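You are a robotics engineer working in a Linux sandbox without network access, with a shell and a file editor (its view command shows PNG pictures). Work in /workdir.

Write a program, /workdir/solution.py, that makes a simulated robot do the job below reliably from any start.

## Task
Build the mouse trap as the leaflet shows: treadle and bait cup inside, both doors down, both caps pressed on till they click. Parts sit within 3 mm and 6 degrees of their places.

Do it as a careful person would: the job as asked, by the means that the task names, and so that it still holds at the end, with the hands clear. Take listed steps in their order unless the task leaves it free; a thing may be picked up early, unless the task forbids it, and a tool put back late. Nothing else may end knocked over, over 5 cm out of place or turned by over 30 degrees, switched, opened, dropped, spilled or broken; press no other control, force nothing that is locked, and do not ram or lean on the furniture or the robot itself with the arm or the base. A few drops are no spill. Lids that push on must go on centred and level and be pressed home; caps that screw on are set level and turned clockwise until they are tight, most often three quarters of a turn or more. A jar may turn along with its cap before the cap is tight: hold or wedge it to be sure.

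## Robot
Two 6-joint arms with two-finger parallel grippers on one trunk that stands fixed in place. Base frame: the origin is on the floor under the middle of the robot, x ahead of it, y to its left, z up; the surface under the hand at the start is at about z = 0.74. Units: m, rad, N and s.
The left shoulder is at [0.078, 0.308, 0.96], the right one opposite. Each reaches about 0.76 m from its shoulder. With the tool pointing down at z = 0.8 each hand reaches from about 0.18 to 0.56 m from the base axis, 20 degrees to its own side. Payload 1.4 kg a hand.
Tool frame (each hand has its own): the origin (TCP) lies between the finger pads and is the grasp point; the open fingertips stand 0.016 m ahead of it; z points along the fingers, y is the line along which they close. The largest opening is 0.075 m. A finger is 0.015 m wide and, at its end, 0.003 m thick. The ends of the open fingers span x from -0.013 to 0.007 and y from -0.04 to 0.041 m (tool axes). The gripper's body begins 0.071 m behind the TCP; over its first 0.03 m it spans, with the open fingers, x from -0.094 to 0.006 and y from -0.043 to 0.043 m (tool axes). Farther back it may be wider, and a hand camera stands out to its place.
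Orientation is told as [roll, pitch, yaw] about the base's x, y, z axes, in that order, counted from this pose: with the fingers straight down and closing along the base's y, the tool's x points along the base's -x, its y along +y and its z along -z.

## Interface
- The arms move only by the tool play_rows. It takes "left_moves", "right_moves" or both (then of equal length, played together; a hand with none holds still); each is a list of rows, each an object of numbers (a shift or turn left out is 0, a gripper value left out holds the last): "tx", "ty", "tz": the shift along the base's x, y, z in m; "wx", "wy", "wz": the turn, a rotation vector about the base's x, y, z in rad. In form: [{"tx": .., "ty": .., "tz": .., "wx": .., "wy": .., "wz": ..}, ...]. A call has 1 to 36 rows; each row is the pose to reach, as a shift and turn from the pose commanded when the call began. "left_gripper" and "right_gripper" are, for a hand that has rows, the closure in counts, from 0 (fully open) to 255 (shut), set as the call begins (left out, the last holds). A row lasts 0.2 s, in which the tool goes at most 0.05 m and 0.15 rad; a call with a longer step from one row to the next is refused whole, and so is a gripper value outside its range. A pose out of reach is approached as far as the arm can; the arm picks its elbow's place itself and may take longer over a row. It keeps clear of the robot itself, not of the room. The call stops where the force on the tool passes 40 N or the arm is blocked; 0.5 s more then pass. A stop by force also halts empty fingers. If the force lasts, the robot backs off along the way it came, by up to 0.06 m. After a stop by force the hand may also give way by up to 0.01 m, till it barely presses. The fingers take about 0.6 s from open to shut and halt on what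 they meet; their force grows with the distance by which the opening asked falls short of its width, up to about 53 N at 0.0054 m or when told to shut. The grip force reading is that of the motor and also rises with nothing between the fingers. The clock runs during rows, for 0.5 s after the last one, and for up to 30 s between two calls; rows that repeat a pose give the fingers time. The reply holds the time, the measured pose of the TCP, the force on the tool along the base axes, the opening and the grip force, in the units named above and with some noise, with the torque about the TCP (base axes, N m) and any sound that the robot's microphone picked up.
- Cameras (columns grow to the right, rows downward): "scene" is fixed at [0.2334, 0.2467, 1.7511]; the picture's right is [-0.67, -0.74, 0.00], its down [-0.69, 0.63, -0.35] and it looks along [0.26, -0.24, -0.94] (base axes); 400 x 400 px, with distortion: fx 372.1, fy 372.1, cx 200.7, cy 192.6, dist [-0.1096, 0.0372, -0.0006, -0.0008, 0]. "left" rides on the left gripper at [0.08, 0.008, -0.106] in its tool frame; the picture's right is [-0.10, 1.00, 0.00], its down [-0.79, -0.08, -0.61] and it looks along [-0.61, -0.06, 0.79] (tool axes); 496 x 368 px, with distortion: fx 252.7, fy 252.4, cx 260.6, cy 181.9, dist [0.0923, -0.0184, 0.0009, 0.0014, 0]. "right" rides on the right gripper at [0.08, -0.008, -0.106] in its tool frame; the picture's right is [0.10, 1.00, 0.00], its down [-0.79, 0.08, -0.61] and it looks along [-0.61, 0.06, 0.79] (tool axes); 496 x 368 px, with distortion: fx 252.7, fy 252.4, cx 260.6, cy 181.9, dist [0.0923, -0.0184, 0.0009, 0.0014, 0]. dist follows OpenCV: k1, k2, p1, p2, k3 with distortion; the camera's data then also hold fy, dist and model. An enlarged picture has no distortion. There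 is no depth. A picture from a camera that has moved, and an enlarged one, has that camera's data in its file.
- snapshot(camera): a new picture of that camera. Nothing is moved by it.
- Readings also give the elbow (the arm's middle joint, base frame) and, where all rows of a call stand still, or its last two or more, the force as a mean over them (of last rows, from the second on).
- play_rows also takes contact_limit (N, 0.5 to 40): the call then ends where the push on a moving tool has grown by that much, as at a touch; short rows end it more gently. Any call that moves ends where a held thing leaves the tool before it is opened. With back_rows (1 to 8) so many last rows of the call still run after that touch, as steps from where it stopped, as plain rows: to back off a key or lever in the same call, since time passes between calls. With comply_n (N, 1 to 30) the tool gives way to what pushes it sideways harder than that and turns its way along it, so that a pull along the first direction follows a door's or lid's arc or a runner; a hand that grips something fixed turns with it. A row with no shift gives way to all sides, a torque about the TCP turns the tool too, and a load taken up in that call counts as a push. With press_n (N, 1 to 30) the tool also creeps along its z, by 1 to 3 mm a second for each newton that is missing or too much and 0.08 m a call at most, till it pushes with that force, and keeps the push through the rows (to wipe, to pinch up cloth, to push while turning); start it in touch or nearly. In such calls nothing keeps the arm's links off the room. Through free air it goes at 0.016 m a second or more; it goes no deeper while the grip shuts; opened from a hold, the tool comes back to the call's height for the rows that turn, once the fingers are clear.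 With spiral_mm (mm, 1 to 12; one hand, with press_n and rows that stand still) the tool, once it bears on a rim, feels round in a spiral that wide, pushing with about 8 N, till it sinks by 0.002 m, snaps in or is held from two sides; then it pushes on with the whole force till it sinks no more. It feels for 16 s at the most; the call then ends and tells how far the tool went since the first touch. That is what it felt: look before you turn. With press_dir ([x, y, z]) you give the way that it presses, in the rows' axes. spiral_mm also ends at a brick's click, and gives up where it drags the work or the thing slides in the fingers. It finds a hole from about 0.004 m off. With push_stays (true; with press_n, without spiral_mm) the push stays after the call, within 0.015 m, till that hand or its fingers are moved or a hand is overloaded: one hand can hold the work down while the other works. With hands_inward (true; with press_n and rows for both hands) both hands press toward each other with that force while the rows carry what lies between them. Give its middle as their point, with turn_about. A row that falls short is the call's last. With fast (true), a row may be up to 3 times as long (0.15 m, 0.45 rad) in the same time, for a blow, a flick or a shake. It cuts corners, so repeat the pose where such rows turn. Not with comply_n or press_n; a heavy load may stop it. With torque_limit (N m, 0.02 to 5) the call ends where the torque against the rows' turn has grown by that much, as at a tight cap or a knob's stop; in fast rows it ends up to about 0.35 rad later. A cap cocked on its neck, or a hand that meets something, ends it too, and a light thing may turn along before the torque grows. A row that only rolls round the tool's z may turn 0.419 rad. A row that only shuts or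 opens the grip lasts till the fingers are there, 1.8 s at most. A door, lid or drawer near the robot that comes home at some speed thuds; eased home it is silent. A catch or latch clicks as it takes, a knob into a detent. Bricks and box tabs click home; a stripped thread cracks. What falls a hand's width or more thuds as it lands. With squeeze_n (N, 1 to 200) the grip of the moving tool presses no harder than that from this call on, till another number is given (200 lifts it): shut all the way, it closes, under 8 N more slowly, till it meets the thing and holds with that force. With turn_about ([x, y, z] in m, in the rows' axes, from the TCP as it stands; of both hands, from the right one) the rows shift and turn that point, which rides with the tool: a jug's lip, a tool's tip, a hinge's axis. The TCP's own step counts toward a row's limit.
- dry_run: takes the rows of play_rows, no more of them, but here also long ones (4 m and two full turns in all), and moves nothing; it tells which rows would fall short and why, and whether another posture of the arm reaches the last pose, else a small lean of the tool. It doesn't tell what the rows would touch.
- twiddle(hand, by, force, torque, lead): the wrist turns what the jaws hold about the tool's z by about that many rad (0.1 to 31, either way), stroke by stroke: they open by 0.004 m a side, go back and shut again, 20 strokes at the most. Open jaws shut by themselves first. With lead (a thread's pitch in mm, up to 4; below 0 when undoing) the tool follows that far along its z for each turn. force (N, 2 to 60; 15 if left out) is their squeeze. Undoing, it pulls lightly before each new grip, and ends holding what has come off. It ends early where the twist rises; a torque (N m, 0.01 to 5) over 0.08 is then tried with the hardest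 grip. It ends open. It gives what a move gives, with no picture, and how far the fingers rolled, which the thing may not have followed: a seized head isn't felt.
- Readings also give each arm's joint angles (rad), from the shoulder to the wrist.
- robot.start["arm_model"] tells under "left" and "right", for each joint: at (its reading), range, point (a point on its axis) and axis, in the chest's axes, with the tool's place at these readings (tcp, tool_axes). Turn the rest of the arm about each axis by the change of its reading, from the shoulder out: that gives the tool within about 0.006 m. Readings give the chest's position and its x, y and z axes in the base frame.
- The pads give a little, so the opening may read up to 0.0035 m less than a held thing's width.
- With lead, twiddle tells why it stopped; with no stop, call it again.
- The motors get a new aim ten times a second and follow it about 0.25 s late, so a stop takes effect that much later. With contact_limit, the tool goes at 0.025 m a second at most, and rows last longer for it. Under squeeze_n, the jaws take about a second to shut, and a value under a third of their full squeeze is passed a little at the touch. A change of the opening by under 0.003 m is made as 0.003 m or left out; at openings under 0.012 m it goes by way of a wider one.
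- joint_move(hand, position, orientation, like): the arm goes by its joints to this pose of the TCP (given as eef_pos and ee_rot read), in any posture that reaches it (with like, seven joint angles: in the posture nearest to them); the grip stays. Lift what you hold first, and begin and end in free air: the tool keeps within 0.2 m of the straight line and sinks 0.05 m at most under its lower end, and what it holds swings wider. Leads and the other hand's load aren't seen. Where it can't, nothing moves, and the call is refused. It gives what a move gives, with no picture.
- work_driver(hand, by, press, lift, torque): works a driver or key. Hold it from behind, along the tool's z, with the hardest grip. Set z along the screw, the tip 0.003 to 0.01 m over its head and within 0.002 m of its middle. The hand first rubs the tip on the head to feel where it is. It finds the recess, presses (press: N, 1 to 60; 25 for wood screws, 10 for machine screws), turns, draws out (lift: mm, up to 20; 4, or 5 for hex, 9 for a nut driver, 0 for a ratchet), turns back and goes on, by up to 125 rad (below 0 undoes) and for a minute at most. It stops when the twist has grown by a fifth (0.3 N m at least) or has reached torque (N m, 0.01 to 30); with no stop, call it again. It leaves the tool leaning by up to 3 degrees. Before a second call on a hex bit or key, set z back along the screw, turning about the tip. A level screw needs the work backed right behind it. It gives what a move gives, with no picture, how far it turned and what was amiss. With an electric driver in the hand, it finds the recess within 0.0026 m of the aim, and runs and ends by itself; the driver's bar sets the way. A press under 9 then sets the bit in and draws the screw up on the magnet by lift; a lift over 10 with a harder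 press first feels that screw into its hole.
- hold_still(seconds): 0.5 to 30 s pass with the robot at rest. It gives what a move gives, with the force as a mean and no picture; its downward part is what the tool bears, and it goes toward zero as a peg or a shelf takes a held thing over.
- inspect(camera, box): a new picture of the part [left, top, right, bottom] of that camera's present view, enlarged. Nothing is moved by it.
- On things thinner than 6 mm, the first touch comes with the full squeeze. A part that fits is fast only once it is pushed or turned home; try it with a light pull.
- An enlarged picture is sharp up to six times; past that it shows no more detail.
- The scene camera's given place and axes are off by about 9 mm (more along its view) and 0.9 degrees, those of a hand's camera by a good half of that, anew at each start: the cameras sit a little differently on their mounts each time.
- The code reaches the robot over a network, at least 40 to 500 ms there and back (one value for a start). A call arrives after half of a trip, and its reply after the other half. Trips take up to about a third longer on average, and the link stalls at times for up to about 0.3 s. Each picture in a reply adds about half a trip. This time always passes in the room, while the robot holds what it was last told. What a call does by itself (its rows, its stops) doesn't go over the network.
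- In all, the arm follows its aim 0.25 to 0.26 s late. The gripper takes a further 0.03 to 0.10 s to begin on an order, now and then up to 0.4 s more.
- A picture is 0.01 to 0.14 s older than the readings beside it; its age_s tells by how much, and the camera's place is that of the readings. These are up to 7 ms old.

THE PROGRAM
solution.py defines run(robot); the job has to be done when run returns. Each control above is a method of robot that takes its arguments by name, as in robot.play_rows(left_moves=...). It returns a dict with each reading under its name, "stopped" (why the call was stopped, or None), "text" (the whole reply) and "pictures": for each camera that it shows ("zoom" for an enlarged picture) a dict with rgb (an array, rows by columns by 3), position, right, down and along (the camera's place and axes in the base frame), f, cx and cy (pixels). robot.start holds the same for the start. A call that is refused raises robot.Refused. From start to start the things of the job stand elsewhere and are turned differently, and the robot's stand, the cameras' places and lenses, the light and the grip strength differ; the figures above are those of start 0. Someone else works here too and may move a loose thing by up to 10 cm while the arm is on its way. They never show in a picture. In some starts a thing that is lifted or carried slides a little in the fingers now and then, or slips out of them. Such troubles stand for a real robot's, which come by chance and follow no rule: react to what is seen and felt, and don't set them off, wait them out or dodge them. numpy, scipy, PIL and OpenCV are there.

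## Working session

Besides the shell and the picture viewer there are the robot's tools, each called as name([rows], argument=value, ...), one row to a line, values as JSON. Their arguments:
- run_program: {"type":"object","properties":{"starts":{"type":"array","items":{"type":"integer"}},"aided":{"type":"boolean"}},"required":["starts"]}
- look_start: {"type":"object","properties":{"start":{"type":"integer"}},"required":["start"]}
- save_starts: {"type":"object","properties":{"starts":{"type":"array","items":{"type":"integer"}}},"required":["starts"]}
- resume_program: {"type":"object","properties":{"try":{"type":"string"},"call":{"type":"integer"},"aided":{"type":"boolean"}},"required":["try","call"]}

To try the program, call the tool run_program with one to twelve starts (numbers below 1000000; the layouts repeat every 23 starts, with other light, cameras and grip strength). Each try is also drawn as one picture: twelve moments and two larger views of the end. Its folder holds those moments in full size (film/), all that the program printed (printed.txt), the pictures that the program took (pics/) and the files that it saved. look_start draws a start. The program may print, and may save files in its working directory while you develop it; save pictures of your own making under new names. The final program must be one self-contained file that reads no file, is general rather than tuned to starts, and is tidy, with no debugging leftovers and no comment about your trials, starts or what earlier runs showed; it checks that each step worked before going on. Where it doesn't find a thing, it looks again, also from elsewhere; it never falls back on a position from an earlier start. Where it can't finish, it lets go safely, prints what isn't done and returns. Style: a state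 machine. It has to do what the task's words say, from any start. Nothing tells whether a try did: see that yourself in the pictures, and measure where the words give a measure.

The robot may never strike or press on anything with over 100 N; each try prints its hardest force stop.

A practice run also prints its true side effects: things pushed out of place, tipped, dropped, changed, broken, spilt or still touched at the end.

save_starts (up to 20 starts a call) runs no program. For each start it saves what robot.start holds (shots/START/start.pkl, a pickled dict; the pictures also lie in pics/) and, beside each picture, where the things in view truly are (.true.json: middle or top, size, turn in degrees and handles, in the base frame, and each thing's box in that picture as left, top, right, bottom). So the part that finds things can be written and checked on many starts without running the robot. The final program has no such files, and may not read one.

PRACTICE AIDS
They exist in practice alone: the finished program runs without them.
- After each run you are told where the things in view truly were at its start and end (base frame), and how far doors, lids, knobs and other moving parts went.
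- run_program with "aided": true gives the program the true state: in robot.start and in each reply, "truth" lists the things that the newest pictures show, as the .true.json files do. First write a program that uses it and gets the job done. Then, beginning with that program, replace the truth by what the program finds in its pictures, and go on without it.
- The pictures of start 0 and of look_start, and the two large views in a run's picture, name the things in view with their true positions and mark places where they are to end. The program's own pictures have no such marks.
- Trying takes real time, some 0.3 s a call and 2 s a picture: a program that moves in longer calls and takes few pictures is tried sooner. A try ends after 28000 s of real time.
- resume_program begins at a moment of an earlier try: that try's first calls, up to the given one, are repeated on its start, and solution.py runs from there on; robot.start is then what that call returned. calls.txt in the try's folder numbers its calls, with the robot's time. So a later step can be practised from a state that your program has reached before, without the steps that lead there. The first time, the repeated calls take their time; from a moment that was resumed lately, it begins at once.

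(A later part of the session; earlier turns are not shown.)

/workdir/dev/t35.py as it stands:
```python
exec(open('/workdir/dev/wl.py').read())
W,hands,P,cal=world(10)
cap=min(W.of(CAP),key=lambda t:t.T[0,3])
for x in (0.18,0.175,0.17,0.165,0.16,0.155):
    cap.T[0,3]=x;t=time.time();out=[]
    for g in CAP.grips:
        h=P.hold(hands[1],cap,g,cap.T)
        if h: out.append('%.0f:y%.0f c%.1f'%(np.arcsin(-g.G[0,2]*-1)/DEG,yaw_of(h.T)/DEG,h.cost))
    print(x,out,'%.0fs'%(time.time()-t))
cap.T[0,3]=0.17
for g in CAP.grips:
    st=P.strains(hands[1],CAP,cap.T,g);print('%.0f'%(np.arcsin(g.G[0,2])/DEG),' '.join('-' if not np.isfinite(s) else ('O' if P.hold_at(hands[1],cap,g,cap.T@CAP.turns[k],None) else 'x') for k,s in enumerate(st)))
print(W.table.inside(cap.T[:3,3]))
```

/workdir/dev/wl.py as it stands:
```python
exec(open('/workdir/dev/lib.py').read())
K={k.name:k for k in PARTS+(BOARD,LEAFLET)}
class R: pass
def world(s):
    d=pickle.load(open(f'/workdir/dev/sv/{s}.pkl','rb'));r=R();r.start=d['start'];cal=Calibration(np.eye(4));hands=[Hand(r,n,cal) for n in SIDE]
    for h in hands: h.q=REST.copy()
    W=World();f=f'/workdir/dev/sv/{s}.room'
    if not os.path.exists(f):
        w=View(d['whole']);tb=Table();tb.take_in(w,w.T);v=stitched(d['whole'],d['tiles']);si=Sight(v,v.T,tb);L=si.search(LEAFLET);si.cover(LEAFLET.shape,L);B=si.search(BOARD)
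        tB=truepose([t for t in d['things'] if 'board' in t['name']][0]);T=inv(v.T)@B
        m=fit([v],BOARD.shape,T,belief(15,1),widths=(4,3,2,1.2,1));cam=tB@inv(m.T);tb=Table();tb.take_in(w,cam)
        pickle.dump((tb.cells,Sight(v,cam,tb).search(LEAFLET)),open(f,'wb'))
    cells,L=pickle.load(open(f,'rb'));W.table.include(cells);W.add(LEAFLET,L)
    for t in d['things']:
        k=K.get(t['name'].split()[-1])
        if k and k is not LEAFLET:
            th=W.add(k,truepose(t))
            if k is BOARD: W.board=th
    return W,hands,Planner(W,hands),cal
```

```bash
cd /workdir; cat src/i_eyes.py; sed -n 1,400p src/j_job.py | head -c 14000
```

```text
# ---------------------------------------------------------------- looking

def best_of(matches):
    return max(matches, key=lambda match: match.quality * min(1, match.count / 12))


def track(views, shape, T, prior, screens, reach, widths=FINE):
    """The better of the fits from the expected pose and from the likeliest place within reach of it."""
    view = views[0]
    offset, _ = slide(view, shape, T, min(reach * view.f / max(apply(T, shape.middle)[2], 0.1), 150), screens,
                      2.0 if widths is FINE else 3.0)
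    starts = [T] + [swung(view, shape, T, offset)] * bool(np.linalg.norm(offset) > 2)
    return best_of([fit(views, shape, start, prior, screens, widths, T) for start in starts])


def track_part(view, kind, T, prior, screens, reach):
    """Tracks a loose part, and makes sure that the fit is not one that only looks alike."""
    if kind is TUNNEL:
        return Weave(view, kind.shape, T, screens).fit(T, prior, screens)
    match = track([view], kind.shape, T, prior, screens, reach)
    if kind is TREADLE and (other := fit([view], kind.shape, match.T @ HALF_TURN, prior, screens)).quality > match.quality + 0.03:
        return other
    return match


def refit_door(view, T, prior, screens):
    """A new fit for a door whose blank face does not end where pose T has its foot, or None.

    An edge behind the door is easily taken for its foot. The true one is the first change of colour down the face.
    """
    heights, side = np.arange(45, -15, -0.5) * MM, np.copysign(1.05 * MM, inv(T)[0, 3])
    uv = view.pixels(np.array([apply(T, [(side, y * MM, z) for y in range(-18, 19, 3)]) for z in heights]))
    pitch = np.linalg.norm(uv[2:] - uv[:-2], axis=2)
    if pitch.min() < 0.3 or not view.shows(uv[heights > -3 * MM]).all():
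        return None
    face = sample(view.smooth(1.0), uv) @ (np.eye(3) - 0.27)
    slope = np.median(np.linalg.norm(face[2:] - face[:-2], axis=2) / pitch, axis=1)
    end = next((z for z, here, below in zip(heights[1:], slope, slope[1:]) if here > max(below, 0.145)), 0)
    miss = view.pixels(apply(T, end * Z)) - view.pixels(T[:3, 3])
    if np.linalg.norm(miss) < 1.5:
        return None
    J = slopes(view, T, np.zeros((1, 3)), unit(miss)[None])[0]
    prior = prior + 30 * np.outer(J, J)
    return fit([view], DOOR.shape, T @ exp6(np.linalg.solve(prior, 30 * J * np.linalg.norm(miss))), prior, screens, FINE)


class Eyes:
    """Keeps the world and the calibration in step with what the cameras show."""

    def __init__(self, robot, world, hands, calibration):
        self.robot, self.world, self.hands, self.calibration = robot, world, hands, calibration

    def sharp_view(self, camera):
        """All that a camera shows, enlarged, and the plain picture of it."""
        whole = self.robot.snapshot(camera=camera)["pictures"][camera]
        size = np.tile(whole["rgb"].shape[1::-1], 2)
        boxes = [(size * [x, y, x + 6, y + 6] // 16).tolist() for y in (0, 5, 10) for x in (0, 5, 10)]
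        return stitched(whole, [self.robot.inspect(camera=camera, box=box)["pictures"]["zoom"] for box in boxes]), whole

    def scene_view(self):
        (view, whole), camera = self.sharp_view("scene"), self.calibration.scene()
        self.world.table.take_in(View(whole), camera)
        view.blind |= silhouette(view, FRAME.shape.corners[:1], inv(camera))
        for hand in self.hands:
            blind_arm(view, camera, hand.name, hand.joints())
        return view, camera

    def hand_view(self, hand, sharp=False):
        view = self.sharp_view(hand.name)[0] if sharp else hand.picture()
        fingers = silhouette(view, gripper_shape(hand.width, False).corners, inv(hand.mount()))
        view.blind |= cv2.dilate(fingers, np.ones((11, 11)))
        return view, hand.camera()

    def screens(self, hand, *skip):
        """All that may hide something from the hand's camera."""
        back = inv(hand.camera())
        if hand.load:
            hand.load.T = hand.tool() @ hand.hold
        return [(gripper_shape(hand.width, False), inv(hand.mount()), MM)] + [
            (thing.shape, back @ thing.T, 0.5 * MM) for thing in self.world.things[1:] if thing not in skip]

    def find_leaflet(self, view, camera):
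        world = self.world
        T = Sight(view, camera, world.table).search(LEAFLET)
        if T is not None:
            world.things = [thing for thing in world.things if thing.kind is not LEAFLET]
            world.add(LEAFLET, T)

    def find_board(self, view, camera):
        """Finds the board, with all that is built on it, in a view of the scene camera; tells whether it is found."""
        world, calibration, board = self.world, self.calibration, self.world.board
        kind = Kind("board", board.shape if board else BOARD.shape, 1, BOARD.look, rest=BOARD_TOP)
        T = Sight(view, camera, world.table, world.of(LEAFLET)).search(kind)
        if T is None:
            return False
        if board:
            T = min((T, T @ HALF_TURN), key=lambda T: gap(T, board.T)[1])
        if not board or gap(T, board.T)[0] > 8 * MM or gap(T, board.T)[1] > 4 * DEG:
            calibration.set_board(BOARD.levelled(T), 0.05)
            expected = calibration.expect(lambda: inv(calibration.scene()) @ calibration.board())
            calibration.absorb(expected, fit([view], kind.shape, expected[0], np.linalg.inv(expected[2])))
            world.board = board or world.add(BOARD, T)
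            world.board.T = calibration.board()
        return True

    def settle_flip(self, hand):
        """Makes sure from near by which end of the bare board is which."""
        board = self.world.board
        view, T = hand.picture(apply(board.T, board.shape.hull), 20), inv(hand.camera()) @ board.T
        same, flipped = (fit([view], board.shape, T @ R, belief(2, 1), self.screens(hand, board)) for R in (np.eye(4), HALF_TURN))
        if flipped.quality > same.quality + 0.03:
            board.T = board.T @ HALF_TURN
            self.calibration.set_board(board.T, 3 * MM)

    def audit(self, view, camera, things):
        """Forgets those of the things in whose place the bare table shows."""
        sight = Sight(view, camera, self.world.table, self.world.of(LEAFLET, BOARD))
        for thing in things:
            if sight.bare(thing):
                self.world.miss(thing)

    def take_stock(self, view, camera):
        """Searches a view for the parts that are missing."""
        world = self.world
        sight = Sight(view, camera, world.table, world.of(LEAFLET, BOARD, *PARTS) + world.ghosts)
        for kind in PARTS:
            while kind in world.missing() and (T := sight.search(kind)) is not None:
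                sight.cover(kind.shape, world.add(kind, kind.levelled(T)).T)
            for rack in world.of(RACK) if kind is DOOR else ():
                sight.cover(rack.shape, rack.T)

    def close_sight(self, hand, kind):
        """A sharp sight for finding a fallen part, which may lie on the board, next to its like."""
        world = self.world
        self.measure_board(hand, [hand.picture()])
        twins = [Thing(kind, world.board.T @ T) for seat, T in world.built.items() if seat.kind is kind]
        return Sight(*self.hand_view(hand, True), world.table, world.of(LEAFLET, *PARTS) + twins, [world.board])

    def measure_fingers(self, hand):
        """Learns from the fingers in the picture how the camera sits on the hand; tells whether they are seen."""
        shape = finger_outline(hand.width)
        view = hand.picture(apply(hand.tool(), shape.points), 30)
        expected = T, _, S = self.calibration.expect(lambda: inv(hand.mount()))
        starts = [shift(z=depth * MM) @ T for depth in (0, -6, 6, -12, 12, -18, 18)]
        starts = [glided(view, shape, start, slide(view, shape, start, 60)[0], Z) for start in starts]
        match = best_of([fit([view], shape, start, np.linalg.inv(S), (), (8, 5, 3, 2, 1.2, 1), T) for start in [T] + starts])
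        if match.quality > 0.65:
            self.calibration.absorb(expected, match)
        return match.quality > 0.65

    def expect_board(self, hand):
        return self.calibration.expect(lambda: inv(hand.camera()) @ self.calibration.board(), hand.name)

    def measure_board(self, hand, views, reach=0.01, learn=True):
        """The board's pose as the hand sees it, or None. Without learn the arm may be bent by a push."""
        board, screens = self.world.board, self.screens(hand, self.world.board)
        expected = T, _, S = self.expect_board(hand)
        slack = carried(inv(T) @ inv(hand.mount()))
        slack = 0 if learn else slack @ np.linalg.inv(belief(3, 0.7)) @ slack.T
        match = track(views, board.shape, T, np.linalg.inv(S + slack), screens, reach, FINE if reach < 0.02 else COARSE)
        if match.quality < GOOD_FIT or match.count < 30:
            return None
        seen = hand.camera() @ match.T
        if learn:
            surprise = log6(inv(T) @ match.T)
            if surprise @ np.linalg.solve(S, surprise) > 40:
                self.calibration.loosen_board(np.linalg.norm(surprise[:3]) + MM)
                expected = self.expect_board(hand)
                match = fit(views, board.shape, match.T, np.linalg.inv(expected[2]), screens, mean=T)
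            self.calibration.absorb(expected, match)
            board.T = self.calibration.board()
            seen = hand.camera() @ match.T
        return seen

    def measure_loose(self, hand, thing, reach=6 * MM):
        """The pose of a loose thing as the hand sees it from near by, or None. What is hidden keeps its last pose."""
        kind, view = thing.kind, hand.picture(apply(thing.T, thing.shape.hull), 25)
        if kind is BOARD:
            return self.measure_board(hand, [view])
        camera, screens = hand.camera(), self.screens(hand, thing)
        if len(outline(view, kind.shape, inv(camera) @ thing.T, screens)[0]) < 8:
            return thing.T
        match = track_part(view, kind, inv(camera) @ thing.T, loose(kind, thing.T, 4, 4), screens, reach)
        if match.quality < GOOD_FIT:
            return None
        self.world.move(thing, (kind.levelled if kind.stands(thing.T) else kind.at_rest)(camera @ match.T))
        return camera @ match.T

    def find_again(self, hand, thing):
        """Looks for a part in and round the place where it was last seen; tells whether it is found."""
        world, kind = self.world, thing.kind
        if not kind.stands(thing.T):
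            return self.measure_loose(hand, thing, 12 * MM) is not None
        view, camera = self.hand_view(hand)
        screens, back = self.screens(hand, thing, thing.stand), inv(camera)
        known = [one for one in world.of(LEAFLET, BOARD, *PARTS) if one is not thing]
        places = [thing.T, Sight(view, camera, world.table, known).search(kind)]
        matches = [track_part(view, kind, back @ T, loose(kind, kind.levelled(T), 5, 5), screens, 8 * MM)
                   for T in places if T is not None]
        matches[0].quality += 0.05
        match = best_of(matches)
        self.audit(view, camera, [one for one in world.near(thing.T) if one is not thing])
        if match.quality < GOOD_FIT:
            return False
        world.move(thing, kind.like(kind.levelled(camera @ match.T), thing.T))
        return self.measure_loose(hand, thing) is not None or gap(thing.T, places[0])[0] > 0.02

    def measure_held(self, hand, free=True):
        """Measures how the thing sits in the fingers, in free air or not, and whether it has slid; returns the picture."""
        thing, mount = hand.load, hand.mount()
        view = hand.picture(apply(hand.tool() @ hand.hold, thing.shape.hull), 40)
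        screens, (mean, prior) = self.screens(hand, thing), hand.held
        widths = FINE[2:] if thing.quality else FINE
        match = fit([view], thing.shape, inv(mount) @ hand.hold, prior, screens, widths, inv(mount) @ mean)
        if match.quality < max(GOOD_FIT + 0.1, (thing.quality or 0.72) - 0.06):
            wide = in_fingers(hand.hold, 6, 12)
            slips = [PAD @ exp6([x * MM, 0, z * MM, 0, angle * DEG, 0]) @ inv(PAD) @ hand.hold
                     for x, z in ((0, 0), (0, 4), (0, 8), (4, 2), (-4, 2)) for angle in (0, -7, 7, -16, 16, -28, 28)]
            other = max((fit([view], thing.shape, inv(mount) @ T, wide, screens, (8, 5, 3, 1.5, 1)) for T in slips),
                        key=lambda other: other.quality ** 2 * other.count)
            if other.quality > max(GOOD_FIT, match.quality + 0.1, match.quality * match.count / (other.count or 1)):
                match = other
                hand.trust(mount @ match.T, 1.2, 1.5)
        if free and thing.kind is DOOR and abs(hand.hold[1, 1]) > 0.9:
            other = refit_door(view, match.T, in_fingers(hand.hold, 2, 6), screens)
            if other and other.quality > GOOD_FIT:
                match = other
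                hand.trust(mount @ match.T, 0.5, 0.4)
        if match.quality > 0.3:
            hand.hold = mount @ match.T
            if not thing.quality:
                hand.trust(hand.hold, 0.5, 0.4)
        thing.quality = match.quality
        return view

    def sees_seated(self, hand, seat, local):
        """Whether the hand's camera shows that a part sits in the seat, turned as in pose local."""
        board, kind, rest = self.world.board, seat.kind, self.world.assembly(seat)
        views = [hand.picture(apply(board.T @ local, kind.shape.hull), 40), hand.picture()]
        before, board.shape = board.shape, joined([(rest, np.eye(4)), (kind.shape, local)])
        seen, board.shape = self.measure_board(hand, views), before
        if seen is None:
            return False
        T, prior = inv(hand.camera()) @ seen, belief(1.5, (1, 1, 0.5 if kind.round else 2))
        match = track(views[:1], kind.shape, T @ local, prior, self.screens(hand, board) + [(rest, T, 0)], 5 * MM)
        return match.quality > GOOD_FIT and seat.takes(inv(T) @ match.T)


# ---------------------------------------------------------------- the state machine

MOST_TROUBLES, MOST_PLANS, MOST_SEARCHES = 14, 60, 5
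# Where a part is tried, in mm away from the camera and aside, each time that it has caught on something.
PROBES = [(0, 0), (0, 0), (1.2, 0), (-1.2, 0), (0, 0), (0, 1), (0, -1), (2.4, 0), (-2.4, 0), (0, 0)]
PRESSES, FIRM, LIGHT = (3, 7, 11, 15, 21, 28), 11, 3
HEADINGS = {"left": (0, 0.5, 1.0), "right": (0, 0.5)}


def square(middle, dx, dy):
    """The corners of a patch of the table."""
    return np.array([(middle[0] + x, middle[1] + y, TABLE_Z) for x in (-dx, dx) for y in (-dy, dy)])


def offset(shape, A, B):
    """How far the lower corners of a shape lie apart at two poses: sideways at most, and in height on average."""
    foot = shape.hull[shape.hull[:, 2] < shape.low[2] + 3 * MM]
    if np.ptp(foot, axis=0).max() < 0.03:
        foot = foot.mean(0, keepdims=True)
    d = apply(A, foot) - apply(B, foot)
    return np.linalg.norm(d[:, :2], axis=1).max(), d[:, 2].mean()


class Job:
    """Each state is a method that returns the next state. A state that cannot go on raises Trouble.

    pick and place are the holds of the present move, and busy is the one of them that is being worked on.
    exit is the way on which the load leaves where it is, and goal is its seat as the hand's camera sees it.
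    """

    def __init__(self, robot):
        self.robot, self.world = robot, World()
        self.calibration = Calibration(View(robot.start["pictures"]["scene"]).T)
        self.hands = [Hand(robot, name, self.calibration) for name in SIDE]
        self.eyes = Eyes(robot, self.world, self.hands, self.calibration)
        self.planner = Planner(self.world, self.hands)
        self.pick = self.place = self.busy = self.goal = self.exit = None
        self.troubles = self.jams = self.plans = self.reroutes = self.searches = 0
        self.calibrated, self.pressed = False, set()

    def run(self):
        state = self.locate
        while state:
            try:
                state = state()
            except (Trouble, self.robot.Refused) as trouble:
                print(f"{state.__name__}: {trouble}")
                self.troubles += 1
                state = self.recover if self.troubles <= MOST_TROUBLES else self.give_up

    # ------------------------------------------------------------ moves that several states share

    def other(self, hand):
        return self.hands[hand is self.hands[0]]

    def route(self, hand, start, goal):
        way = self.world.route(hand, start, goal, self.other(hand))
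        if way is None:
            raise Trouble("there is no clear way")
        return way

    def travel(self, hand, goal):
        hand.travel(self.route(hand, hand.joints(), goal), 0.04)

    def way_out(self, hand):
        """Joint angles that take the hand, with what it holds, up above all that stands on the table."""
        height = SAFE_Z + 0.02 - min(lowest(shape, hand.tool() @ at) for shape, at in hand.bodies())
        if height < 0.005:
            return [hand.joints()]
        ways = (way_up(hand, hand.tool(), share * height, height, 0) for share in (0.9, 0.6, 0.3, 0.1))
        return next(filter(None, ways), [hand.joints() + 0.4 * (resting(0) - hand.joints()) * [0, 1, 1, 1, 0, 0]])

    def back_off(self, hand):
        if np.abs(self.way_out(hand)[-1] - hand.joints()).max() > 0.001:
            hand.relax()
            hand.travel(self.way_out(hand), 0.008)

    def bring(self, place, way_out):
        """Takes the load from here, by the way out, to above its place, as low as the things under it allow."""
        hand = place.hand
        way = [*way_out, *self.route(hand, way_out[-1], place.upper[-1]), *([] if place.seat else place.way[:-6:-1])]
        hand.travel(self.world.lowered(hand, way), 0.022)

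    def park(self, hand, posture=None):
        if posture is None:
            posture = self.world.parking(hand.name)
        if np.abs(hand.joints() - posture).max() < 0.12:
            return
        if self.world.board:
            self.travel(hand, posture)
        else:
            hand.travel([posture], 0.04)

    def scene_views(self):
        """Views of the scene camera, the arms standing each time where they hide least of what is not yet seen."""
        eye = self.calibration.scene()[:3, 3]
        x, y = np.mgrid[0.2:0.72:0.03, -0.5:0.55:0.03].reshape(2, -1)
        rays = unit(np.c_[x, y, np.full(len(x), TABLE_Z)] - eye)
        for _ in range(3):
            unseen = np.zeros(len(rays), bool)
            for hand in sorted(self.hands, key=lambda hand: -np.abs(hand.joints() - REST)[1:].sum()):
                centres = balls(hand.name, np.array([resting(heading) for heading in HEADINGS[hand.name]]))
                hidden = (np.linalg.norm(np.cross(centres[:, :, None] - eye, rays), axis=-1) < RADII[:, None] + 0.03).any(1)
                best = np.argmin(hidden.sum(1))
                self.park(hand, resting(HEADINGS[hand.name][best]))
                unseen |= hidden[best]
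            yield self.eyes.scene_view()
            rays = rays[unseen]

    def lookouts(self, hand, points, count):
        """Takes the hand to postures from which its camera sees these points, and yields it at each."""
        self.park(self.other(hand))
        for q in self.planner.viewpoints(hand, points, count, self.other(hand)):
            self.travel(hand, q)
            yield hand

    def nearest_first(self, point):
        return sorted(self.hands, key=lambda hand: np.linalg.norm(arm_base(hand.name) - point))

    def board_lookouts(self, count):
        board = self.world.board
        for hand in self.nearest_first(board.T[:3, 3]):
            yield from self.lookouts(hand, apply(board.T, board.shape.corners[0]), count)

    def hand_views(self):
        """Views of the hands' cameras over all of the table."""
        for hand in self.hands:
            for x, y in (0.35, 0.12), (0.6, 0.12), (0.55, 0.4), (0.28, 0.45):
                for _ in self.lookouts(hand, square((x, y * SIDE[hand.name]), 0.1, 0.15), 1):
                    yield self.eyes.hand_view(hand)

    def hunting_grounds(self, lost):
        """Where a lost part may be: where it was last, and where the scene camera shows its colour."""
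        world, kind = self.world, lost.kind
        grounds = [] if lost.T is None else [apply(lost.T, lost.shape.middle)]
        yield from grounds
        for view, camera in self.scene_views():
            sight = Sight(view, camera, world.table, world.of(LEAFLET, BOARD, *PARTS))
            for place, _ in sight.spots(kind, sight.evidence(kind, kind.look.gloss / 2))[:2]:
                if all(np.linalg.norm((place - other)[:2]) > 0.06 for other in grounds):
                    grounds.append(place)
                    yield place

    def unconfirmed(self, seats):
        """Those of the filled seats whose parts the hands' cameras do not show in them."""
        lookouts = self.board_lookouts(2)
        while seats and (hand := next(lookouts, None)):
            seats = [seat for seat in seats if not self.eyes.sees_seated(hand, seat, self.world.built[seat])]
        return seats

    def astray(self):
        """Whether the load has slid in the fingers, or its seat has moved, too far for the planned way."""
        place = self.place
        slid, turned = gap(PAD, place.hand.hold @ place.grip.G @ PAD)
        moved, swung = gap(self.world.board.T @ place.local, place.T) if place.seat else (0, 0)
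        return slid > 5 * MM or turned > 6 * DEG or moved > 12 * MM or swung > 8 * DEG

    def sight_goal(self, free=True):
        """Measures the held thing and the board, and from them where the thing has to go."""
        hand = self.place.hand
        seen = self.eyes.measure_board(hand, [hand.picture(), self.eyes.measure_held(hand, free)], learn=free)
        if seen is None:
            raise Trouble("the board is not seen")
        if free and hand.load.quality < 0.3:
            raise Trouble(f"the {hand.load.kind.name} is not seen in the fingers")
        hand.reckon(seen @ self.place.local @ inv(self.goal), free)
        self.goal = seen @ self.place.local

    def off_goal(self):
        hand = self.place.hand
        return offset(hand.load.shape, hand.tool() @ hand.hold, self.goal)

    # ------------------------------------------------------------ getting to know the table

    def locate(self):
        self.world.forget(self.world.board or Thing(BOARD, None))
        self.world.board = None
        for view, camera in self.scene_views():
            self.eyes.find_leaflet(view, camera)
            if (self.world.board or self.eyes.find_board(view, camera)) and self.world.of(LEAFLET):
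                return self.calibrate
        raise Trouble("the board or the leaflet is not found")

    def calibrate(self):
        board = self.world.board
        for hand in self.hands:
            self.park(self.other(hand))
            fingers = good = 0
            for width in OPEN, 0.05, 0.025:
                hand.grip(width)
                fingers += self.eyes.measure_fingers(hand)
            for _ in self.lookouts(hand, apply(board.T, board.shape.corners[0]), 9):
                view = hand.picture(apply(board.T, board.shape.hull), 20 if good > 1 else 60)
                good += self.eyes.measure_board(hand, [view], 0.1) is not None
                fingers = fingers or self.eyes.measure_fingers(hand)
                if good == 5:
                    break
            if good < 3 or not fingers:
                raise Trouble("the hand's camera does not find the board or the fingers")
            self.eyes.settle_flip(hand)
        self.calibrated = True
        self.world.table.start_anew()
        view, camera = next(self.scene_views())
        self.eyes.find_leaflet(view, camera)
        self.eyes.take_stock(view, camera)
        return self.survey

    def survey(self):
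        """Looks for the missing parts, standing on the table. Those that are not found may have fallen."""
        for views in self.scene_views(), self.hand_views():
            while self.world.missing() and (lookout := next(views, None)):
                self.eyes.take_stock(*lookout)
        self.world.presume_fallen()
        return self.plan

    def hunt(self):
        """Looks for a part that may have fallen."""
        world = self.world
        lost = world.lost.pop(0)
        kind, seats = lost.kind, [seat for seat in world.open_seats() if seat.kind is lost.kind]
        for ground in self.hunting_grounds(lost):
            for hand in self.nearest_first(ground):
                sights = [self.eyes.close_sight(hand, kind) for _ in self.lookouts(hand, square(ground, 0.07, 0.07), 3)]
                sights = [sight for sight in sights if sight.wood is not None]
                likely = [world.board.T @ seat.T @ R for seat in seats for R in kind.turns[:2]]
                T = Hunt(kind, sights, world.of(LEAFLET, BOARD, *PARTS)).search(ground, likely) if len(sights) > 1 else None
                if T is not None:
                    local = inv(world.board.T) @ T
                    seat = next((seat for seat in seats if seat.takes(local)), None)
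                    if seat and (kind is not CAP or seat in self.pressed):
                        world.build_in(seat, local)
                    else:
                        world.add(kind, kind.at_rest(T))
                    return self.plan
        return self.seek_anew(f"The {kind.name} is nowhere to be seen.")

    def seek_anew(self, reason):
        print(reason)
        self.searches += 1
        return self.plan if self.searches < MOST_SEARCHES else self.give_up

    def find_board(self):
        """After a trouble: makes sure where the board and the loose parts are."""
        loads = [hand.load for hand in self.hands if hand.load]
        if self.world.board in loads:
            return self.reroute
        for view, camera in self.scene_views():
            if self.eyes.find_board(view, camera):
                break
        self.eyes.audit(view, camera, [thing for thing in self.world.of(*PARTS) if thing not in loads])
        self.calibration.loosen_board(3 * MM)
        if loads:
            return self.reroute
        if not any(self.eyes.measure_board(hand, [hand.picture()], 0.05) is not None for hand in self.board_lookouts(2)):
            raise Trouble("the board is not seen")
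        return self.verify

    def verify(self):
        """Looks over the parts that are built in, as long as the tunnel does not shut them in."""
        if not any(seat.kind is TUNNEL for seat in self.world.built):
            for seat in self.unconfirmed(list(self.world.built)):
                self.world.reopen(seat)
        return self.plan

    # ------------------------------------------------------------ moving one thing

    def plan(self):
        if not self.world.open_seats():
            return self.review
        if self.world.lost:
            return self.hunt
        if self.world.missing():
            return self.survey
        self.plans += 1
        if self.plans == MOST_PLANS:
            return self.give_up
        move, kind = self.planner.next_move(), self.world.open_seats()[0].kind
        if not move:
            for thing in self.world.of(kind):
                self.world.miss(thing)
            return self.seek_anew(f"There is no way to fetch the {kind.name}.")
        self.pick, self.place = move
        return self.approach

    def approach(self):
        pick, hand, thing = self.pick, self.pick.hand, self.pick.thing
        self.busy, self.reroutes = pick, 0
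        self.world.move(thing, pick.T)
        self.park(self.other(hand))
        hand.grip(pick.opening)
        self.travel(hand, pick.way[-1])
        if thing is self.world.board:
            if self.eyes.measure_board(hand, [hand.picture()], 0.1) is None:
                return self.find_board
        elif not self.eyes.find_again(hand, thing) and thing.kind.st
```

```bash
cd /workdir; cat src/j_job.py | tail -c +14001
```

```text
ands(thing.T):
            self.world.miss(thing)
            return self.plan
        distance, angle = gap(thing.T, pick.T)
        if distance > 0.025 or angle > 15 * DEG or self.world.missing():
            return self.plan
        if distance > 5 * MM or angle > 6 * DEG:
            again = self.planner.hold(hand, thing, pick.grip, thing.T)
            if not again or again.blockers or gap(again.T, pick.T)[1] > 20 * DEG:
                return self.withdraw
            self.pick = self.busy = again
        return self.grasp

    def grasp(self):
        pick, hand, thing = self.pick, self.pick.hand, self.pick.thing
        above, goal, via = shift(z=pick.rise), thing.T @ pick.grip.G, pick.upper[::-1]
        for _ in range(4):
            hand.settle(above @ goal, via)
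            seen, via = self.eyes.measure_loose(hand, thing), []
            if seen is None and not thing.kind.stands(thing.T):
                self.world.lose(thing)
            if seen is None or gap(thing.T, pick.T)[0] > 12 * MM or gap(thing.T, pick.T)[1] > 15 * DEG:
                return self.withdraw
            hand.reckon(seen @ pick.grip.G @ inv(goal))
            goal = seen @ pick.grip.G
            if gap(hand.tool(), above @ goal)[0] < 2 * MM:
                break
        if self.place.track:
            hand.descend(shift(z=-0.01) @ goal)
            return self.drag
        if hand.descend(goal) > 3 * MM:
            raise Trouble(f"the fingers do not get down to the {thing.kind.name}")
        hand.grip(0, thing.kind.squeeze)
        if not max(pick.grip.width - 4.5 * MM, pick.grip.width / 3) < hand.width < pick.grip.after.width + 4 * MM:
            hand.grip(pick.opening)
            raise Trouble(f"the fingers do not hold the {thing.kind.name} as they should")
        slip = log6(inv(hand.tool() @ PAD) @ goal @ PAD) * [1, 0, 1, 0, 1, 0]
        hand.take(thing, PAD @ exp6(slip) @ inv(PAD) @ inv(pick.grip.after.G))
        self.busy, self.jams = self.place, 0
        if thing.kind is CAP and self.place.seat and gap(thing.T, self.place.T)[0] < 7 * MM:
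            self.goal = thing.kind.like(self.place.T, thing.T)
            self.place.local = inv(self.world.board.T) @ self.goal
            return self.press
        return self.lift

    def drag(self):
        """Draws a thing along the table under the shut fingers, which keep a light push on it unless they slide off."""
        place, hand, thing = self.place, self.place.hand, self.place.thing
        start, touch = hand.aimed(), hand.tool()[2, 3]
        for moved in place.track:
            hand.glide(shift(z=(hand.tool() - start)[2, 3] - 6 * MM) @ moved @ start)
            if hand.tool()[2, 3] < touch - 8 * MM:
                break
        else:
            thing.T = place.track[-1] @ thing.T
        hand.relax()
        hand.rise(place.rise, place.upper)
        self.planner.failed.append(self.pick)
        if not self.eyes.find_again(hand, thing):
            self.world.lose(thing)
        return self.plan

    def withdraw(self):
        self.planner.failed.append(self.pick)
        self.pick.hand.travel(self.pick.upper, 0.02)
        return self.plan

    def lift(self):
        pick, hand = self.pick, self.pick.hand
        hand.rise(pick.rise)
        self.eyes.measure_held(hand)
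        self.exit = pick.upper
        return self.carry

    def reroute(self):
        """Plans anew for the thing in the fingers. If that has happened often, the thing is put down."""
        pick, seat = self.pick, (self.place.onward or self.place).seat
        self.eyes.measure_held(pick.hand)
        self.exit = self.way_out(pick.hand)
        self.reroutes += 1
        place = self.reroutes < 6 and self.planner.reroute(pick, seat if self.reroutes < 3 else None)
        if not place:
            print(f"There is no place for the {pick.thing.kind.name}.")
            return self.give_up
        self.busy = self.place = place
        self.jams = 0
        return self.carry

    def carry(self):
        place, hand = self.place, self.place.hand
        if self.astray():
            return self.reroute
        self.bring(place, self.exit)
        if not place.seat:
            return self.set_down
        if (self.eyes.measure_board(hand, [hand.picture()], 0.1) is None
                and hand.sees_little(self.world.board, hand.tool(), hand.load, hand.hold) < 0.5):
            raise Trouble("the board is not seen")
        self.eyes.measure_held(hand)
        if self.astray():
            return self.reroute
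        self.goal = self.world.board.T @ place.local
        hand.settle(shift(z=place.rise - 0.005) @ self.goal @ inv(hand.hold), place.upper[::-1])
        self.sight_goal()
        return self.line_up

    def set_down(self):
        place, hand = self.place, self.place.hand
        hand.settle(shift(z=place.rise) @ place.T @ inv(hand.hold))
        hand.reckon(np.eye(4))
        self.eyes.measure_held(hand)
        if self.astray():
            return self.reroute
        if place.swung:
            return self.pivot
        hand.descend(shift(z=-12 * MM) @ place.T @ inv(hand.hold))
        return self.release

    def pivot(self):
        """Swings a door in the lightly shut fingers, its foot on the table, till it lies along them."""
        place, swung, hand = self.place, self.place.swung, self.place.hand
        start = place.T @ inv(hand.hold)
        sweep = (swung.T @ swung.grip.G - place.T @ place.grip.G)[:3, 3]
        hand.descend(shift(z=3 * MM) @ start)
        hand.grip(0, LIGHT)
        way = [shift(*sweep * [share, share, (share + 3 * share ** 2) / 4]) @ start for share in np.linspace(0, 1, 7)]
        hand.go(hand.steps([hand.solve(T) for T in way + way[-1:] * 2], STEP))
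        hand.grip(0)
        hand.take(place.thing, inv(way[-1]) @ swung.T)
        hand.trust(hand.hold, 2, 3)
        self.pick, self.place, self.busy = swung, place.onward, place.onward
        return self.lift

    def line_up(self):
        place, hand = self.place, self.place.hand
        for _ in range(5):
            if self.astray():
                return self.reroute
            hand.settle(shift(z=place.seat.gate) @ self.goal @ inv(hand.hold))
            self.sight_goal()
            if hand.looks >= 3 and self.off_goal()[0] < 1.5 * MM:
                break
        return self.insert

    def insert(self):
        """Lowers the part into its seat. Where it catches on something low down, it is felt into place."""
        place, hand = self.place, self.place.hand
        away = unit((self.goal - hand.camera())[:3, 3] * [1, 1, 0])
        farther, aside = np.array(PROBES[self.jams]) * MM
        lead, down = farther * away + aside * np.cross(Z, away), (2 if place.seat.kind is CAP else -3) * MM
        for tries_left in 2, 1, 0:
            hand.descend(shift(*(lead + down * Z)) @ self.goal @ inv(hand.hold))
            self.sight_goal(free=False)
            side, height = self.off_goal()
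            if place.seat.kind is CAP and height < 7 * MM:
                return self.press
            if height < 2.5 * MM:
                return self.release
            if height > place.seat.gate - 0.02 or side > 6 * MM or not tries_left:
                return self.unjam
            hand.feel(-np.copysign(1, (inv(self.goal) @ hand.tool() @ hand.hold)[1, 3]) * self.goal[:3, 1])

    def unjam(self):
        place, hand = self.place, self.place.hand
        self.jams += 1
        if self.jams == len(PROBES):
            raise Trouble(f"the {place.seat.kind.name} does not go into its place")
        hand.relax()
        hand.rise((self.goal @ inv(hand.hold) - hand.aimed())[2, 3] + place.seat.gate + 3 * MM)
        hand.trust(hand.hold, 0.6, 0.5)
        self.calibration.loosen_board(MM)
        return self.line_up

    def press(self):
        """Pushes a cap on, harder and harder, till it clicks."""
        hand = self.place.hand
        for force in PRESSES:
            if not hand.press(self.goal @ inv(hand.hold), force) or "snap" in hand.heard and force >= FIRM:
                break
        hand.relax()
        if "snap" not in hand.heard:
            self.sight_goal(free=False)
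            if self.off_goal()[1] > 1.2 * MM:
                return self.unjam
        self.pressed.add(self.place.seat)
        return self.release

    def release(self):
        place, hand, thing, world = self.place, self.place.hand, self.place.thing, self.world
        hand.relax()
        thing.T, hand.load, self.busy = hand.tool() @ hand.hold, None, None
        standing = thing.kind.stands(place.T) and thing.T[2, 2] > 0.95
        if standing:
            thing.T = thing.kind.levelled(thing.T)
        if thing is world.board:
            self.planner.board_moves += 1
            self.calibration.set_board(BOARD.levelled(thing.T), 4 * MM)
        elif not standing or thing.kind is DOOR:
            world.lose(thing)
        hand.grip(place.opening)
        if place.clear is not None:
            hand.glide(hand.aimed() @ place.clear)
        if place.seat:
            hand.rise(0.03)
            return self.check
        hand.rise(place.rise, place.upper)
        if thing is world.board:
            if self.eyes.measure_board(hand, [hand.picture()], 0.03) is None:
                return self.find_board
            return self.verify
        if thing in world.things and not self.eyes.find_again(hand, thing):
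            world.lose(thing)
        return self.plan

    def check(self):
        place, hand, world = self.place, self.place.hand, self.world
        self.calibration.loosen_board(0.3 * MM)
        seated = self.eyes.sees_seated(hand, place.seat, place.local)
        if seated:
            world.lost.remove(place.thing)
            world.build_in(place.seat, place.local)
        hand.rise(place.rise - 0.03, place.upper)
        if not seated:
            raise Trouble(f"the {place.seat.kind.name} is not seen in its place")
        return self.verify if [seat.kind for seat in world.open_seats()[:1]] == [TUNNEL] else self.plan

    # ------------------------------------------------------------ troubles and ending

    def recover(self):
        for hand in self.hands:
            if hand.dropped():
                thing, hand.load, self.busy = hand.load, None, None
                thing.T = hand.tool() @ hand.hold
                if thing is self.world.board:
                    thing.T = BOARD.levelled(thing.T)
                    self.calibration.set_board(thing.T, 0.02)
                else:
                    self.world.lose(thing)
            self.back_off(hand)
        if self.busy:
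            self.planner.failed.append(self.busy)
            self.busy = None
        return self.find_board if self.calibrated else self.locate

    def review(self):
        amiss = self.unconfirmed([seat for seat in self.world.built if seat.kind not in (TREADLE, CUP)])
        for hand in self.hands:
            with suppress(Trouble, self.robot.Refused):
                self.park(hand)
        print("Not seen in place at the last look: " + ", ".join(seat.kind.name for seat in amiss) if amiss
              else "The trap is built.")

    def give_up(self):
        """Puts down what is held, takes the hands away and tells what is left to do."""
        for hand in self.hands:
            if hand.load and not hand.dropped():
                with suppress(Trouble, self.robot.Refused):
                    hand.relax()
                    self.bring(self.planner.reroute(self.pick, None) or self.pick, self.way_out(hand))
                with suppress(Trouble, self.robot.Refused):
                    hand.descend(shift(z=-0.012) @ laid(hand.load.shape, hand.tool() @ hand.hold) @ inv(hand.hold))
            with suppress(Trouble, self.robot.Refused):
                opening, hand.load = hand.width + 0.015 * bool(hand.load), None
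                hand.relax()
                hand.grip(opening)
                self.back_off(hand)
        print("Not built in:", ", ".join(seat.kind.name for seat in self.world.open_seats()) or "nothing")


def run(robot):
    Job(robot).run()
```

```bash
cd /workdir; cat src/d_rig.py; grep -n "def frame_shape" -A14 src/b_shape.py; grep -n "def gripper_shape" -A40 src/b_shape.py
```

```text
# ---------------------------------------------------------------- calibration

def camera_mount(name):
    s = SIDE[name]
    u, _, vt = np.linalg.svd([[-0.0975 * s, -0.787, -0.6092], [0.9952, -0.0771 * s, -0.0596 * s], [0, -0.6121, 0.7908]])
    return pose(u @ vt, (0.08, 0.008 * s, -0.106))


class Calibration:
    """A Kalman filter over each arm's joint offsets, sag and camera mount, the scene camera and the board."""
    ARM, SCENE, BOARD = {"left": 0, "right": 18}, slice(36, 42), slice(42, 48)
    PLAY = np.array([2.5, 1.5, 1.5, 2.0, 2.0, 2.0]) * 1e-3

    def __init__(self, scene):
        arm = np.r_[[0.04] * 6, 0, 0.002, 0.003, 0.006, 0.015, 0, 4 * MM, 4 * MM, 6 * MM, [0.5 * DEG] * 3]
        self.P = np.diag(np.r_[arm, arm, 7 * MM, 7 * MM, 12 * MM, [0.8 * DEG] * 3, np.zeros(6)] ** 2)
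        self.x = np.zeros(48)
        self.x[[7, 8, 9, 10]] = self.x[[25, 26, 27, 28]] = 0.001, 0.003, 0.008, 0.025
        self.given = {"scene": scene, "board": np.eye(4), **{name: camera_mount(name) for name in SIDE}}

    def offsets(self, name):
        return self.x[self.ARM[name]:][:6]

    def error(self, name, q):
        return self.offsets(name) + self.x[self.ARM[name]:][6:12] * gravity_load(name, q)

    def mount(self, name):
        return self.given[name] @ exp6(self.x[self.ARM[name]:][12:18])

    def scene(self):
        return self.given["scene"] @ exp6(self.x[self.SCENE])

    def board(self):
        return self.given["board"] @ exp6(self.x[self.BOARD])

    def set_board(self, T, doubt):
        self.given["board"] = T
        self.x[self.BOARD] = self.P[self.BOARD] = self.P[:, self.BOARD] = 0
        self.loosen_board(doubt)

    def loosen_board(self, doubt):
        self.P[self.BOARD, self.BOARD] += np.diag(np.array([1, 1, 0, 0, 0, 8]) * doubt) ** 2

    def expect(self, measure, name=None):
        """A pose that follows from the state, how it changes with the state, and its covariance."""
        T, J = measure(), np.zeros((6, 48))
        for k in np.flatnonzero(np.diag(self.P)):
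            self.x[k] += 1e-6
            D = inv(T) @ measure()
            self.x[k] -= 1e-6
            J[:, k] = D[[0, 1, 2, 2, 0, 1], [3, 3, 3, 1, 2, 0]] / 1e-6
        S = J @ self.P @ J.T + np.linalg.inv(belief(0.15, 0.05))
        if name:
            play = J[:, self.ARM[name]:][:, :6] * self.PLAY
            S += play @ play.T
        return T, J, S

    def absorb(self, expected, match):
        """Takes in a fit that was made with the expected pose and covariance as its prior."""
        T, J, S = expected
        gain = self.P @ J.T @ np.linalg.inv(S)
        self.x += gain @ log6(inv(T) @ match.T)
        self.P -= gain @ (S - np.linalg.inv(match.information)) @ gain.T
        self.P = (self.P + self.P.T) / 2


# ---------------------------------------------------------------- one arm

OPEN, STEP = 75 * MM, 4.5 * MM
PAD = shift(-1.5 * MM, 0, 8 * MM)
REST = np.array([0, -0.5, 2.1, 1.25, np.pi / 2, 0])
STIFFNESS = np.array([400, 450, 300, 40, 40, 40])


def in_fingers(hold, mm, degrees):
    """Prior for a held thing: the pads fix it, but for a shift in their plane and a turn in it."""
    to_pad = carried(inv(PAD) @ hold)
    return to_pad.T @ belief((mm, 0.3, mm), (0.8, degrees, 0.8)) @ to_pad


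class Trouble(Exception):
    """Something keeps the present step from going on."""


class Hand:
    """An arm with its gripper and camera.

    q is the joint angles as read, and aim is where the joints come to rest, on average, under the present command.
    load is the thing in the fingers, hold its pose in the tool frame, and held the mean and prior for measuring that.
    heard is what the microphone has picked up since the load was taken.
    """

    def __init__(self, robot, name, calibration):
        self.robot, self.name, self.calibration = robot, name, calibration
        self.lens = View(robot.start["pictures"][name])
        self.load = self.hold = self.held = self.gripped = None
        self.heard = ""
        self.read(robot.start)
        self.aim, self.looks = self.joints(), 0

    def read(self, reply):
        self.q = np.delete(reply[self.name + "_joint angles"], 2)
        self.width = reply[self.name + "_width"]
        self.heard += str(reply.get("heard", ""))

    def dropped(self):
        return bool(self.load) and self.width < self.gripped / 2

    def bodies(self):
        """The gripper and its load, each as shape and pose in the tool frame."""
        return [(gripper_shape(self.width), np.eye(4))] + ([(self.load.shape, self.hold)] if self.load else [])

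    def joints(self):
        return self.q + self.calibration.error(self.name, self.q)

    def tool(self):
        return forward(self.name, self.joints())

    def mount(self):
        return self.calibration.mount(self.name)

    def camera(self):
        return self.tool() @ self.mount()

    def aimed(self):
        return forward(self.name, self.aim)

    def as_read(self, q):
        """The tool pose that the robot reads when its joints truly stand at q."""
        return forward(self.name, q - self.calibration.error(self.name, q - self.calibration.error(self.name, q)))

    def allows(self, q):
        return within_limits(q, 0.1, 0.75) & within_limits(q - self.calibration.offsets(self.name), 0.1, 0.6)

    def strain(self, T):
        """How awkward tool poses are for this arm; infinite where it cannot take them."""
        q = inverse(self.name, T)
        cost = ((np.maximum(1.3 - q[..., 2], 0) / 0.55) ** 2 + 0.5 * (q[..., 3] / 1.45) ** 8
                + 0.5 * (q[..., 4] - np.pi / 2) ** 2 + 0.7 * (q[..., 5] / 1.95) ** 6)
        return np.where(self.allows(q) & (T[..., 2, 2] < -0.3), cost, np.inf)

    def sees_foot(self, grip):
        """Whether the foot of a thing that is held by this grip is in the camera's view."""
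        return self.lens.shows(self.lens.pixels(inv(grip.G @ self.mount())[:3, 3]), 20)

    def sees_little(self, thing, tool, load, hold):
        """From 0 to 1, how far the camera falls short of a good view of a thing, past a load, from this tool pose."""
        back = inv(self.mount())
        edges = outline(self.lens, thing.shape, back @ inv(tool) @ thing.T, [(load.shape, back @ hold, MM)])[0]
        return max(1 - len(edges) / 120, 0)

    def solve(self, T):
        q = inverse(self.name, T)
        if not within_limits(q - self.calibration.offsets(self.name), 0.02, 0.48):
            raise Trouble("a pose is out of reach")
        return q

    def play(self, aims, **options):
        """Aims at these joint angles, one row for each; tells whether all rows were played."""
        for k in range(0, len(aims), 36):
            start, rows = self.as_read(self.aim), []
            for T in map(self.as_read, aims[k:k + 36]):
                step = np.r_[T[:3, 3] - start[:3, 3], Rotation.from_matrix(T[:3, :3] @ start[:3, :3].T).as_rotvec()]
                rows.append(dict(zip(("tx", "ty", "tz", "wx", "wy", "wz"), step.tolist())))
            reply = self.robot.play_rows(**{self.name + "_moves": rows}, **options)
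            self.read(reply)
            whole = not reply["stopped"] and "as far as the arm can" not in reply["text"]
            self.aim = aims[k:k + 36][-1] if whole else self.joints()
            if self.dropped():
                raise Trouble(f"the {self.load.kind.name} has slipped out of the fingers")
            if not whole:
                return False
        return True

    def steps(self, way, stride, start=None):
        """The way through these joint angles, cut into rows that go no farther than stride."""
        if not np.isfinite(way).all():
            raise Trouble("a pose is out of reach")
        rows = [self.aim if start is None else start]
        for q in way:
            poses = forward(self.name, np.linspace(rows[-1], q, 7))
            longest = max(max(d / stride, a / min(0.12, 5 * stride)) for d, a in map(gap, poses, poses[1:]))
            rows += list(np.linspace(rows[-1], q, int(6 * longest) + 2)[1:])
        return rows[1:]

    def go(self, rows):
        if not self.play(rows):
            raise Trouble("the arm was stopped")

    def travel(self, way, stride):
        self.aim, self.looks = self.joints(), 0
        self.go(self.steps(way, stride))

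    def rise(self, height, onward=()):
        """Goes slowly straight up, then briskly along the onward joint angles."""
        heights = np.linspace(0, max(height, MM), int(max(height, 0) / (10 * MM)) + 2)[1:]
        rows = self.steps([inverse(self.name, shift(z=z) @ self.aimed()) for z in heights], 0.006)
        self.go(rows + self.steps(onward, 0.02, rows[-1]))

    def settle(self, T, via=()):
        """Comes to T from a little above, each joint always from the same side, so that friction acts alike."""
        if len(via):
            self.aim, self.looks = self.joints(), 0
        q = self.solve(T)
        up = 3 * (q - inverse(self.name, shift(z=-5 * MM) @ T))
        back = np.where(np.abs(up) > 0.016, up, np.where(up < -0.003, -0.016, 0.016))
        self.go(self.steps([*via, q + back], 0.015) + [q + back * k / 3 for k in (3, 2, 1, 0)])

    def reckon(self, moved, free=True):
        """Takes in a look that showed the work moved by so much. In free air it also tells where the arm rests."""
        aim = moved @ self.aimed()
        if free:
            self.looks = 1 if gap(aim, self.tool())[0] > 3 * MM else min(self.looks + 1, 3)
            aim = blend(aim, self.tool(), 1 / self.looks)
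        q = inverse(self.name, aim)
        self.aim = q if np.isfinite(q).all() else self.joints()

    def descend(self, T):
        """Goes straight down onto T in short steps till something holds it up; returns how far above T it ends."""
        height, step = max(self.aimed()[2, 3] - T[2, 3], 0), 0
        while True:
            height = max(height - step, 0)
            rows = self.steps([self.solve(shift(z=height) @ T)], STEP + MM)
            whole = self.play(rows + rows[-1:])
            lag = self.tool()[2, 3] - T[2, 3] - height
            if not whole or not height or lag > STEP:
                return height + lag
            step = min(STEP, STEP + 1.5 * MM - lag)

    def glide(self, *poses):
        """Goes slowly in straight lines through these poses, and waits a moment at each."""
        way = [blend(A, B, share) for A, B in zip([self.aimed(), *poses], poses) for share in (0.33, 0.67, 1, 1)]
        self.go(self.steps([self.solve(T) for T in way], STEP))

    def feel(self, way):
        """Lifts a little and sets down again, farther and farther along this direction and against it, till it sinks."""
        start, level = self.aimed(), self.tool()[2, 3]
        up = shift(z=level - start[2, 3] + 4 * MM)
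        for distance in 1.5, 3, 4.5, -1.5, -3, -4.5:
            down = shift(*distance * MM * way) @ start
            self.glide(up @ self.aimed(), up @ down, down)
            if self.tool()[2, 3] < level - 2.5 * MM:
                break

    def press(self, T, force):
        """Pushes straight down from tool pose T: each joint is aimed past it by what its spring then has to bear."""
        q = self.solve(T)
        heights = (forward(self.name, np.vstack([q, q + 1e-5 * np.eye(6)])) @ PAD)[:, 2, 3]
        rows = self.steps([q - force * (heights[1:] - heights[0]) / 1e-5 / STIFFNESS], 0.003)
        return self.play(rows + rows[-1:] * 2)

    def relax(self):
        """Takes back the part of the command that only presses on something."""
        self.play(self.steps([self.joints()], 0.003))

    def grip(self, width, squeeze=200):
        counts = round(255 * (1 - np.clip(width, 0, OPEN) / OPEN))
        self.play([self.aim] * 7, squeeze_n=squeeze, **{self.name + "_gripper": counts})

    def take(self, thing, hold):
        self.load, self.gripped, self.heard, thing.stand, thing.quality = thing, self.width, "", None, 0.0
        self.trust(hold, 1.2, 0.7)

    def trust(self, hold, mm, degrees):
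        self.hold, self.held = hold, (hold, in_fingers(hold, mm, degrees))

    def picture(self, points=None, margin=0):
        """A picture that frames these world points with a margin in pixels, or else the whole view."""
        size = self.lens.size
        middle, span = size / 2, size
        if points is not None:
            uv = np.clip(self.lens.pixels(apply(inv(self.camera()), points)), 0, size)
            span = size * np.clip(((np.ptp(uv, axis=0) + 2 * margin) / size).max(), 0.42, 1)
            middle = np.clip((uv.min(0) + uv.max(0)) / 2, span / 2, size - span / 2)
        box = np.r_[middle - span / 2, middle + span / 2].round().astype(int).tolist()
        return View(self.robot.inspect(camera=self.name, box=box)["pictures"]["zoom"])
284:def frame_shape():
285-    """The robot's cross bar, its mast and the feet of its arms, in the base frame."""
286-    s = Shape()
287-    s.box((-80, 161), (-435, 435), (797, 861), weight=0)
288-    s.box((-50, 10), (-30, 30), (861, 1500), weight=0)
289-    for b in (-1, 1):
290-        s.lathe((60, b * 300, 861), Z, [(45, 0), (45, 130)], seen=False)
291-    return s.done()
292-
293-
294-def finger_outline(width):
295-    """The edges of both fingers that the hand's own camera sees, in the tool frame."""
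296-    s = Shape(1.5, BLACK)
297-    w = width / MM / 2
298-    for b in (-1, 1):
323:def gripper_shape(width, whole=True):
324-    """Fingers and body in the tool frame; the whole of it also has the wrist and the camera."""
325-    return gripper_of(2 * round(width / MM / 2), whole)
```

```bash
cd /workdir/dev; timeout 300 python t35.py
```

```text
0.18 ['-36:y15 c1.2'] 1s
0.175 ['-36:y-0 c1.2'] 1s
0.17 [] 1s
0.165 [] 1s
0.16 [] 1s
0.155 [] 1s
-36 x x x x x x x x x x x x x x x x x - - - - - - -
-15 - x x x x x x x x x x x x x x x - - - - - - - -
0 - - - x x x x x x x x x x x - - - - - - - - - -
12 - - - - - - - - - - - - - - - - - - - - - - - -
24 - - x - - - - - - - - - - - x - - - - - - - - -
36 - - - - - - - - - - - - - - - - - - - - - - - -
46 - - - - - - - - - - - - - - - - - - - - - - - -
54 - - - - - - - - - - - - - - - - - - - - - - - -
62 - - - - - - - - - - - - - - - - - - - - - - - -
(np.float64(0.11667263048616366), np.float64(0.31819807050002824))
```

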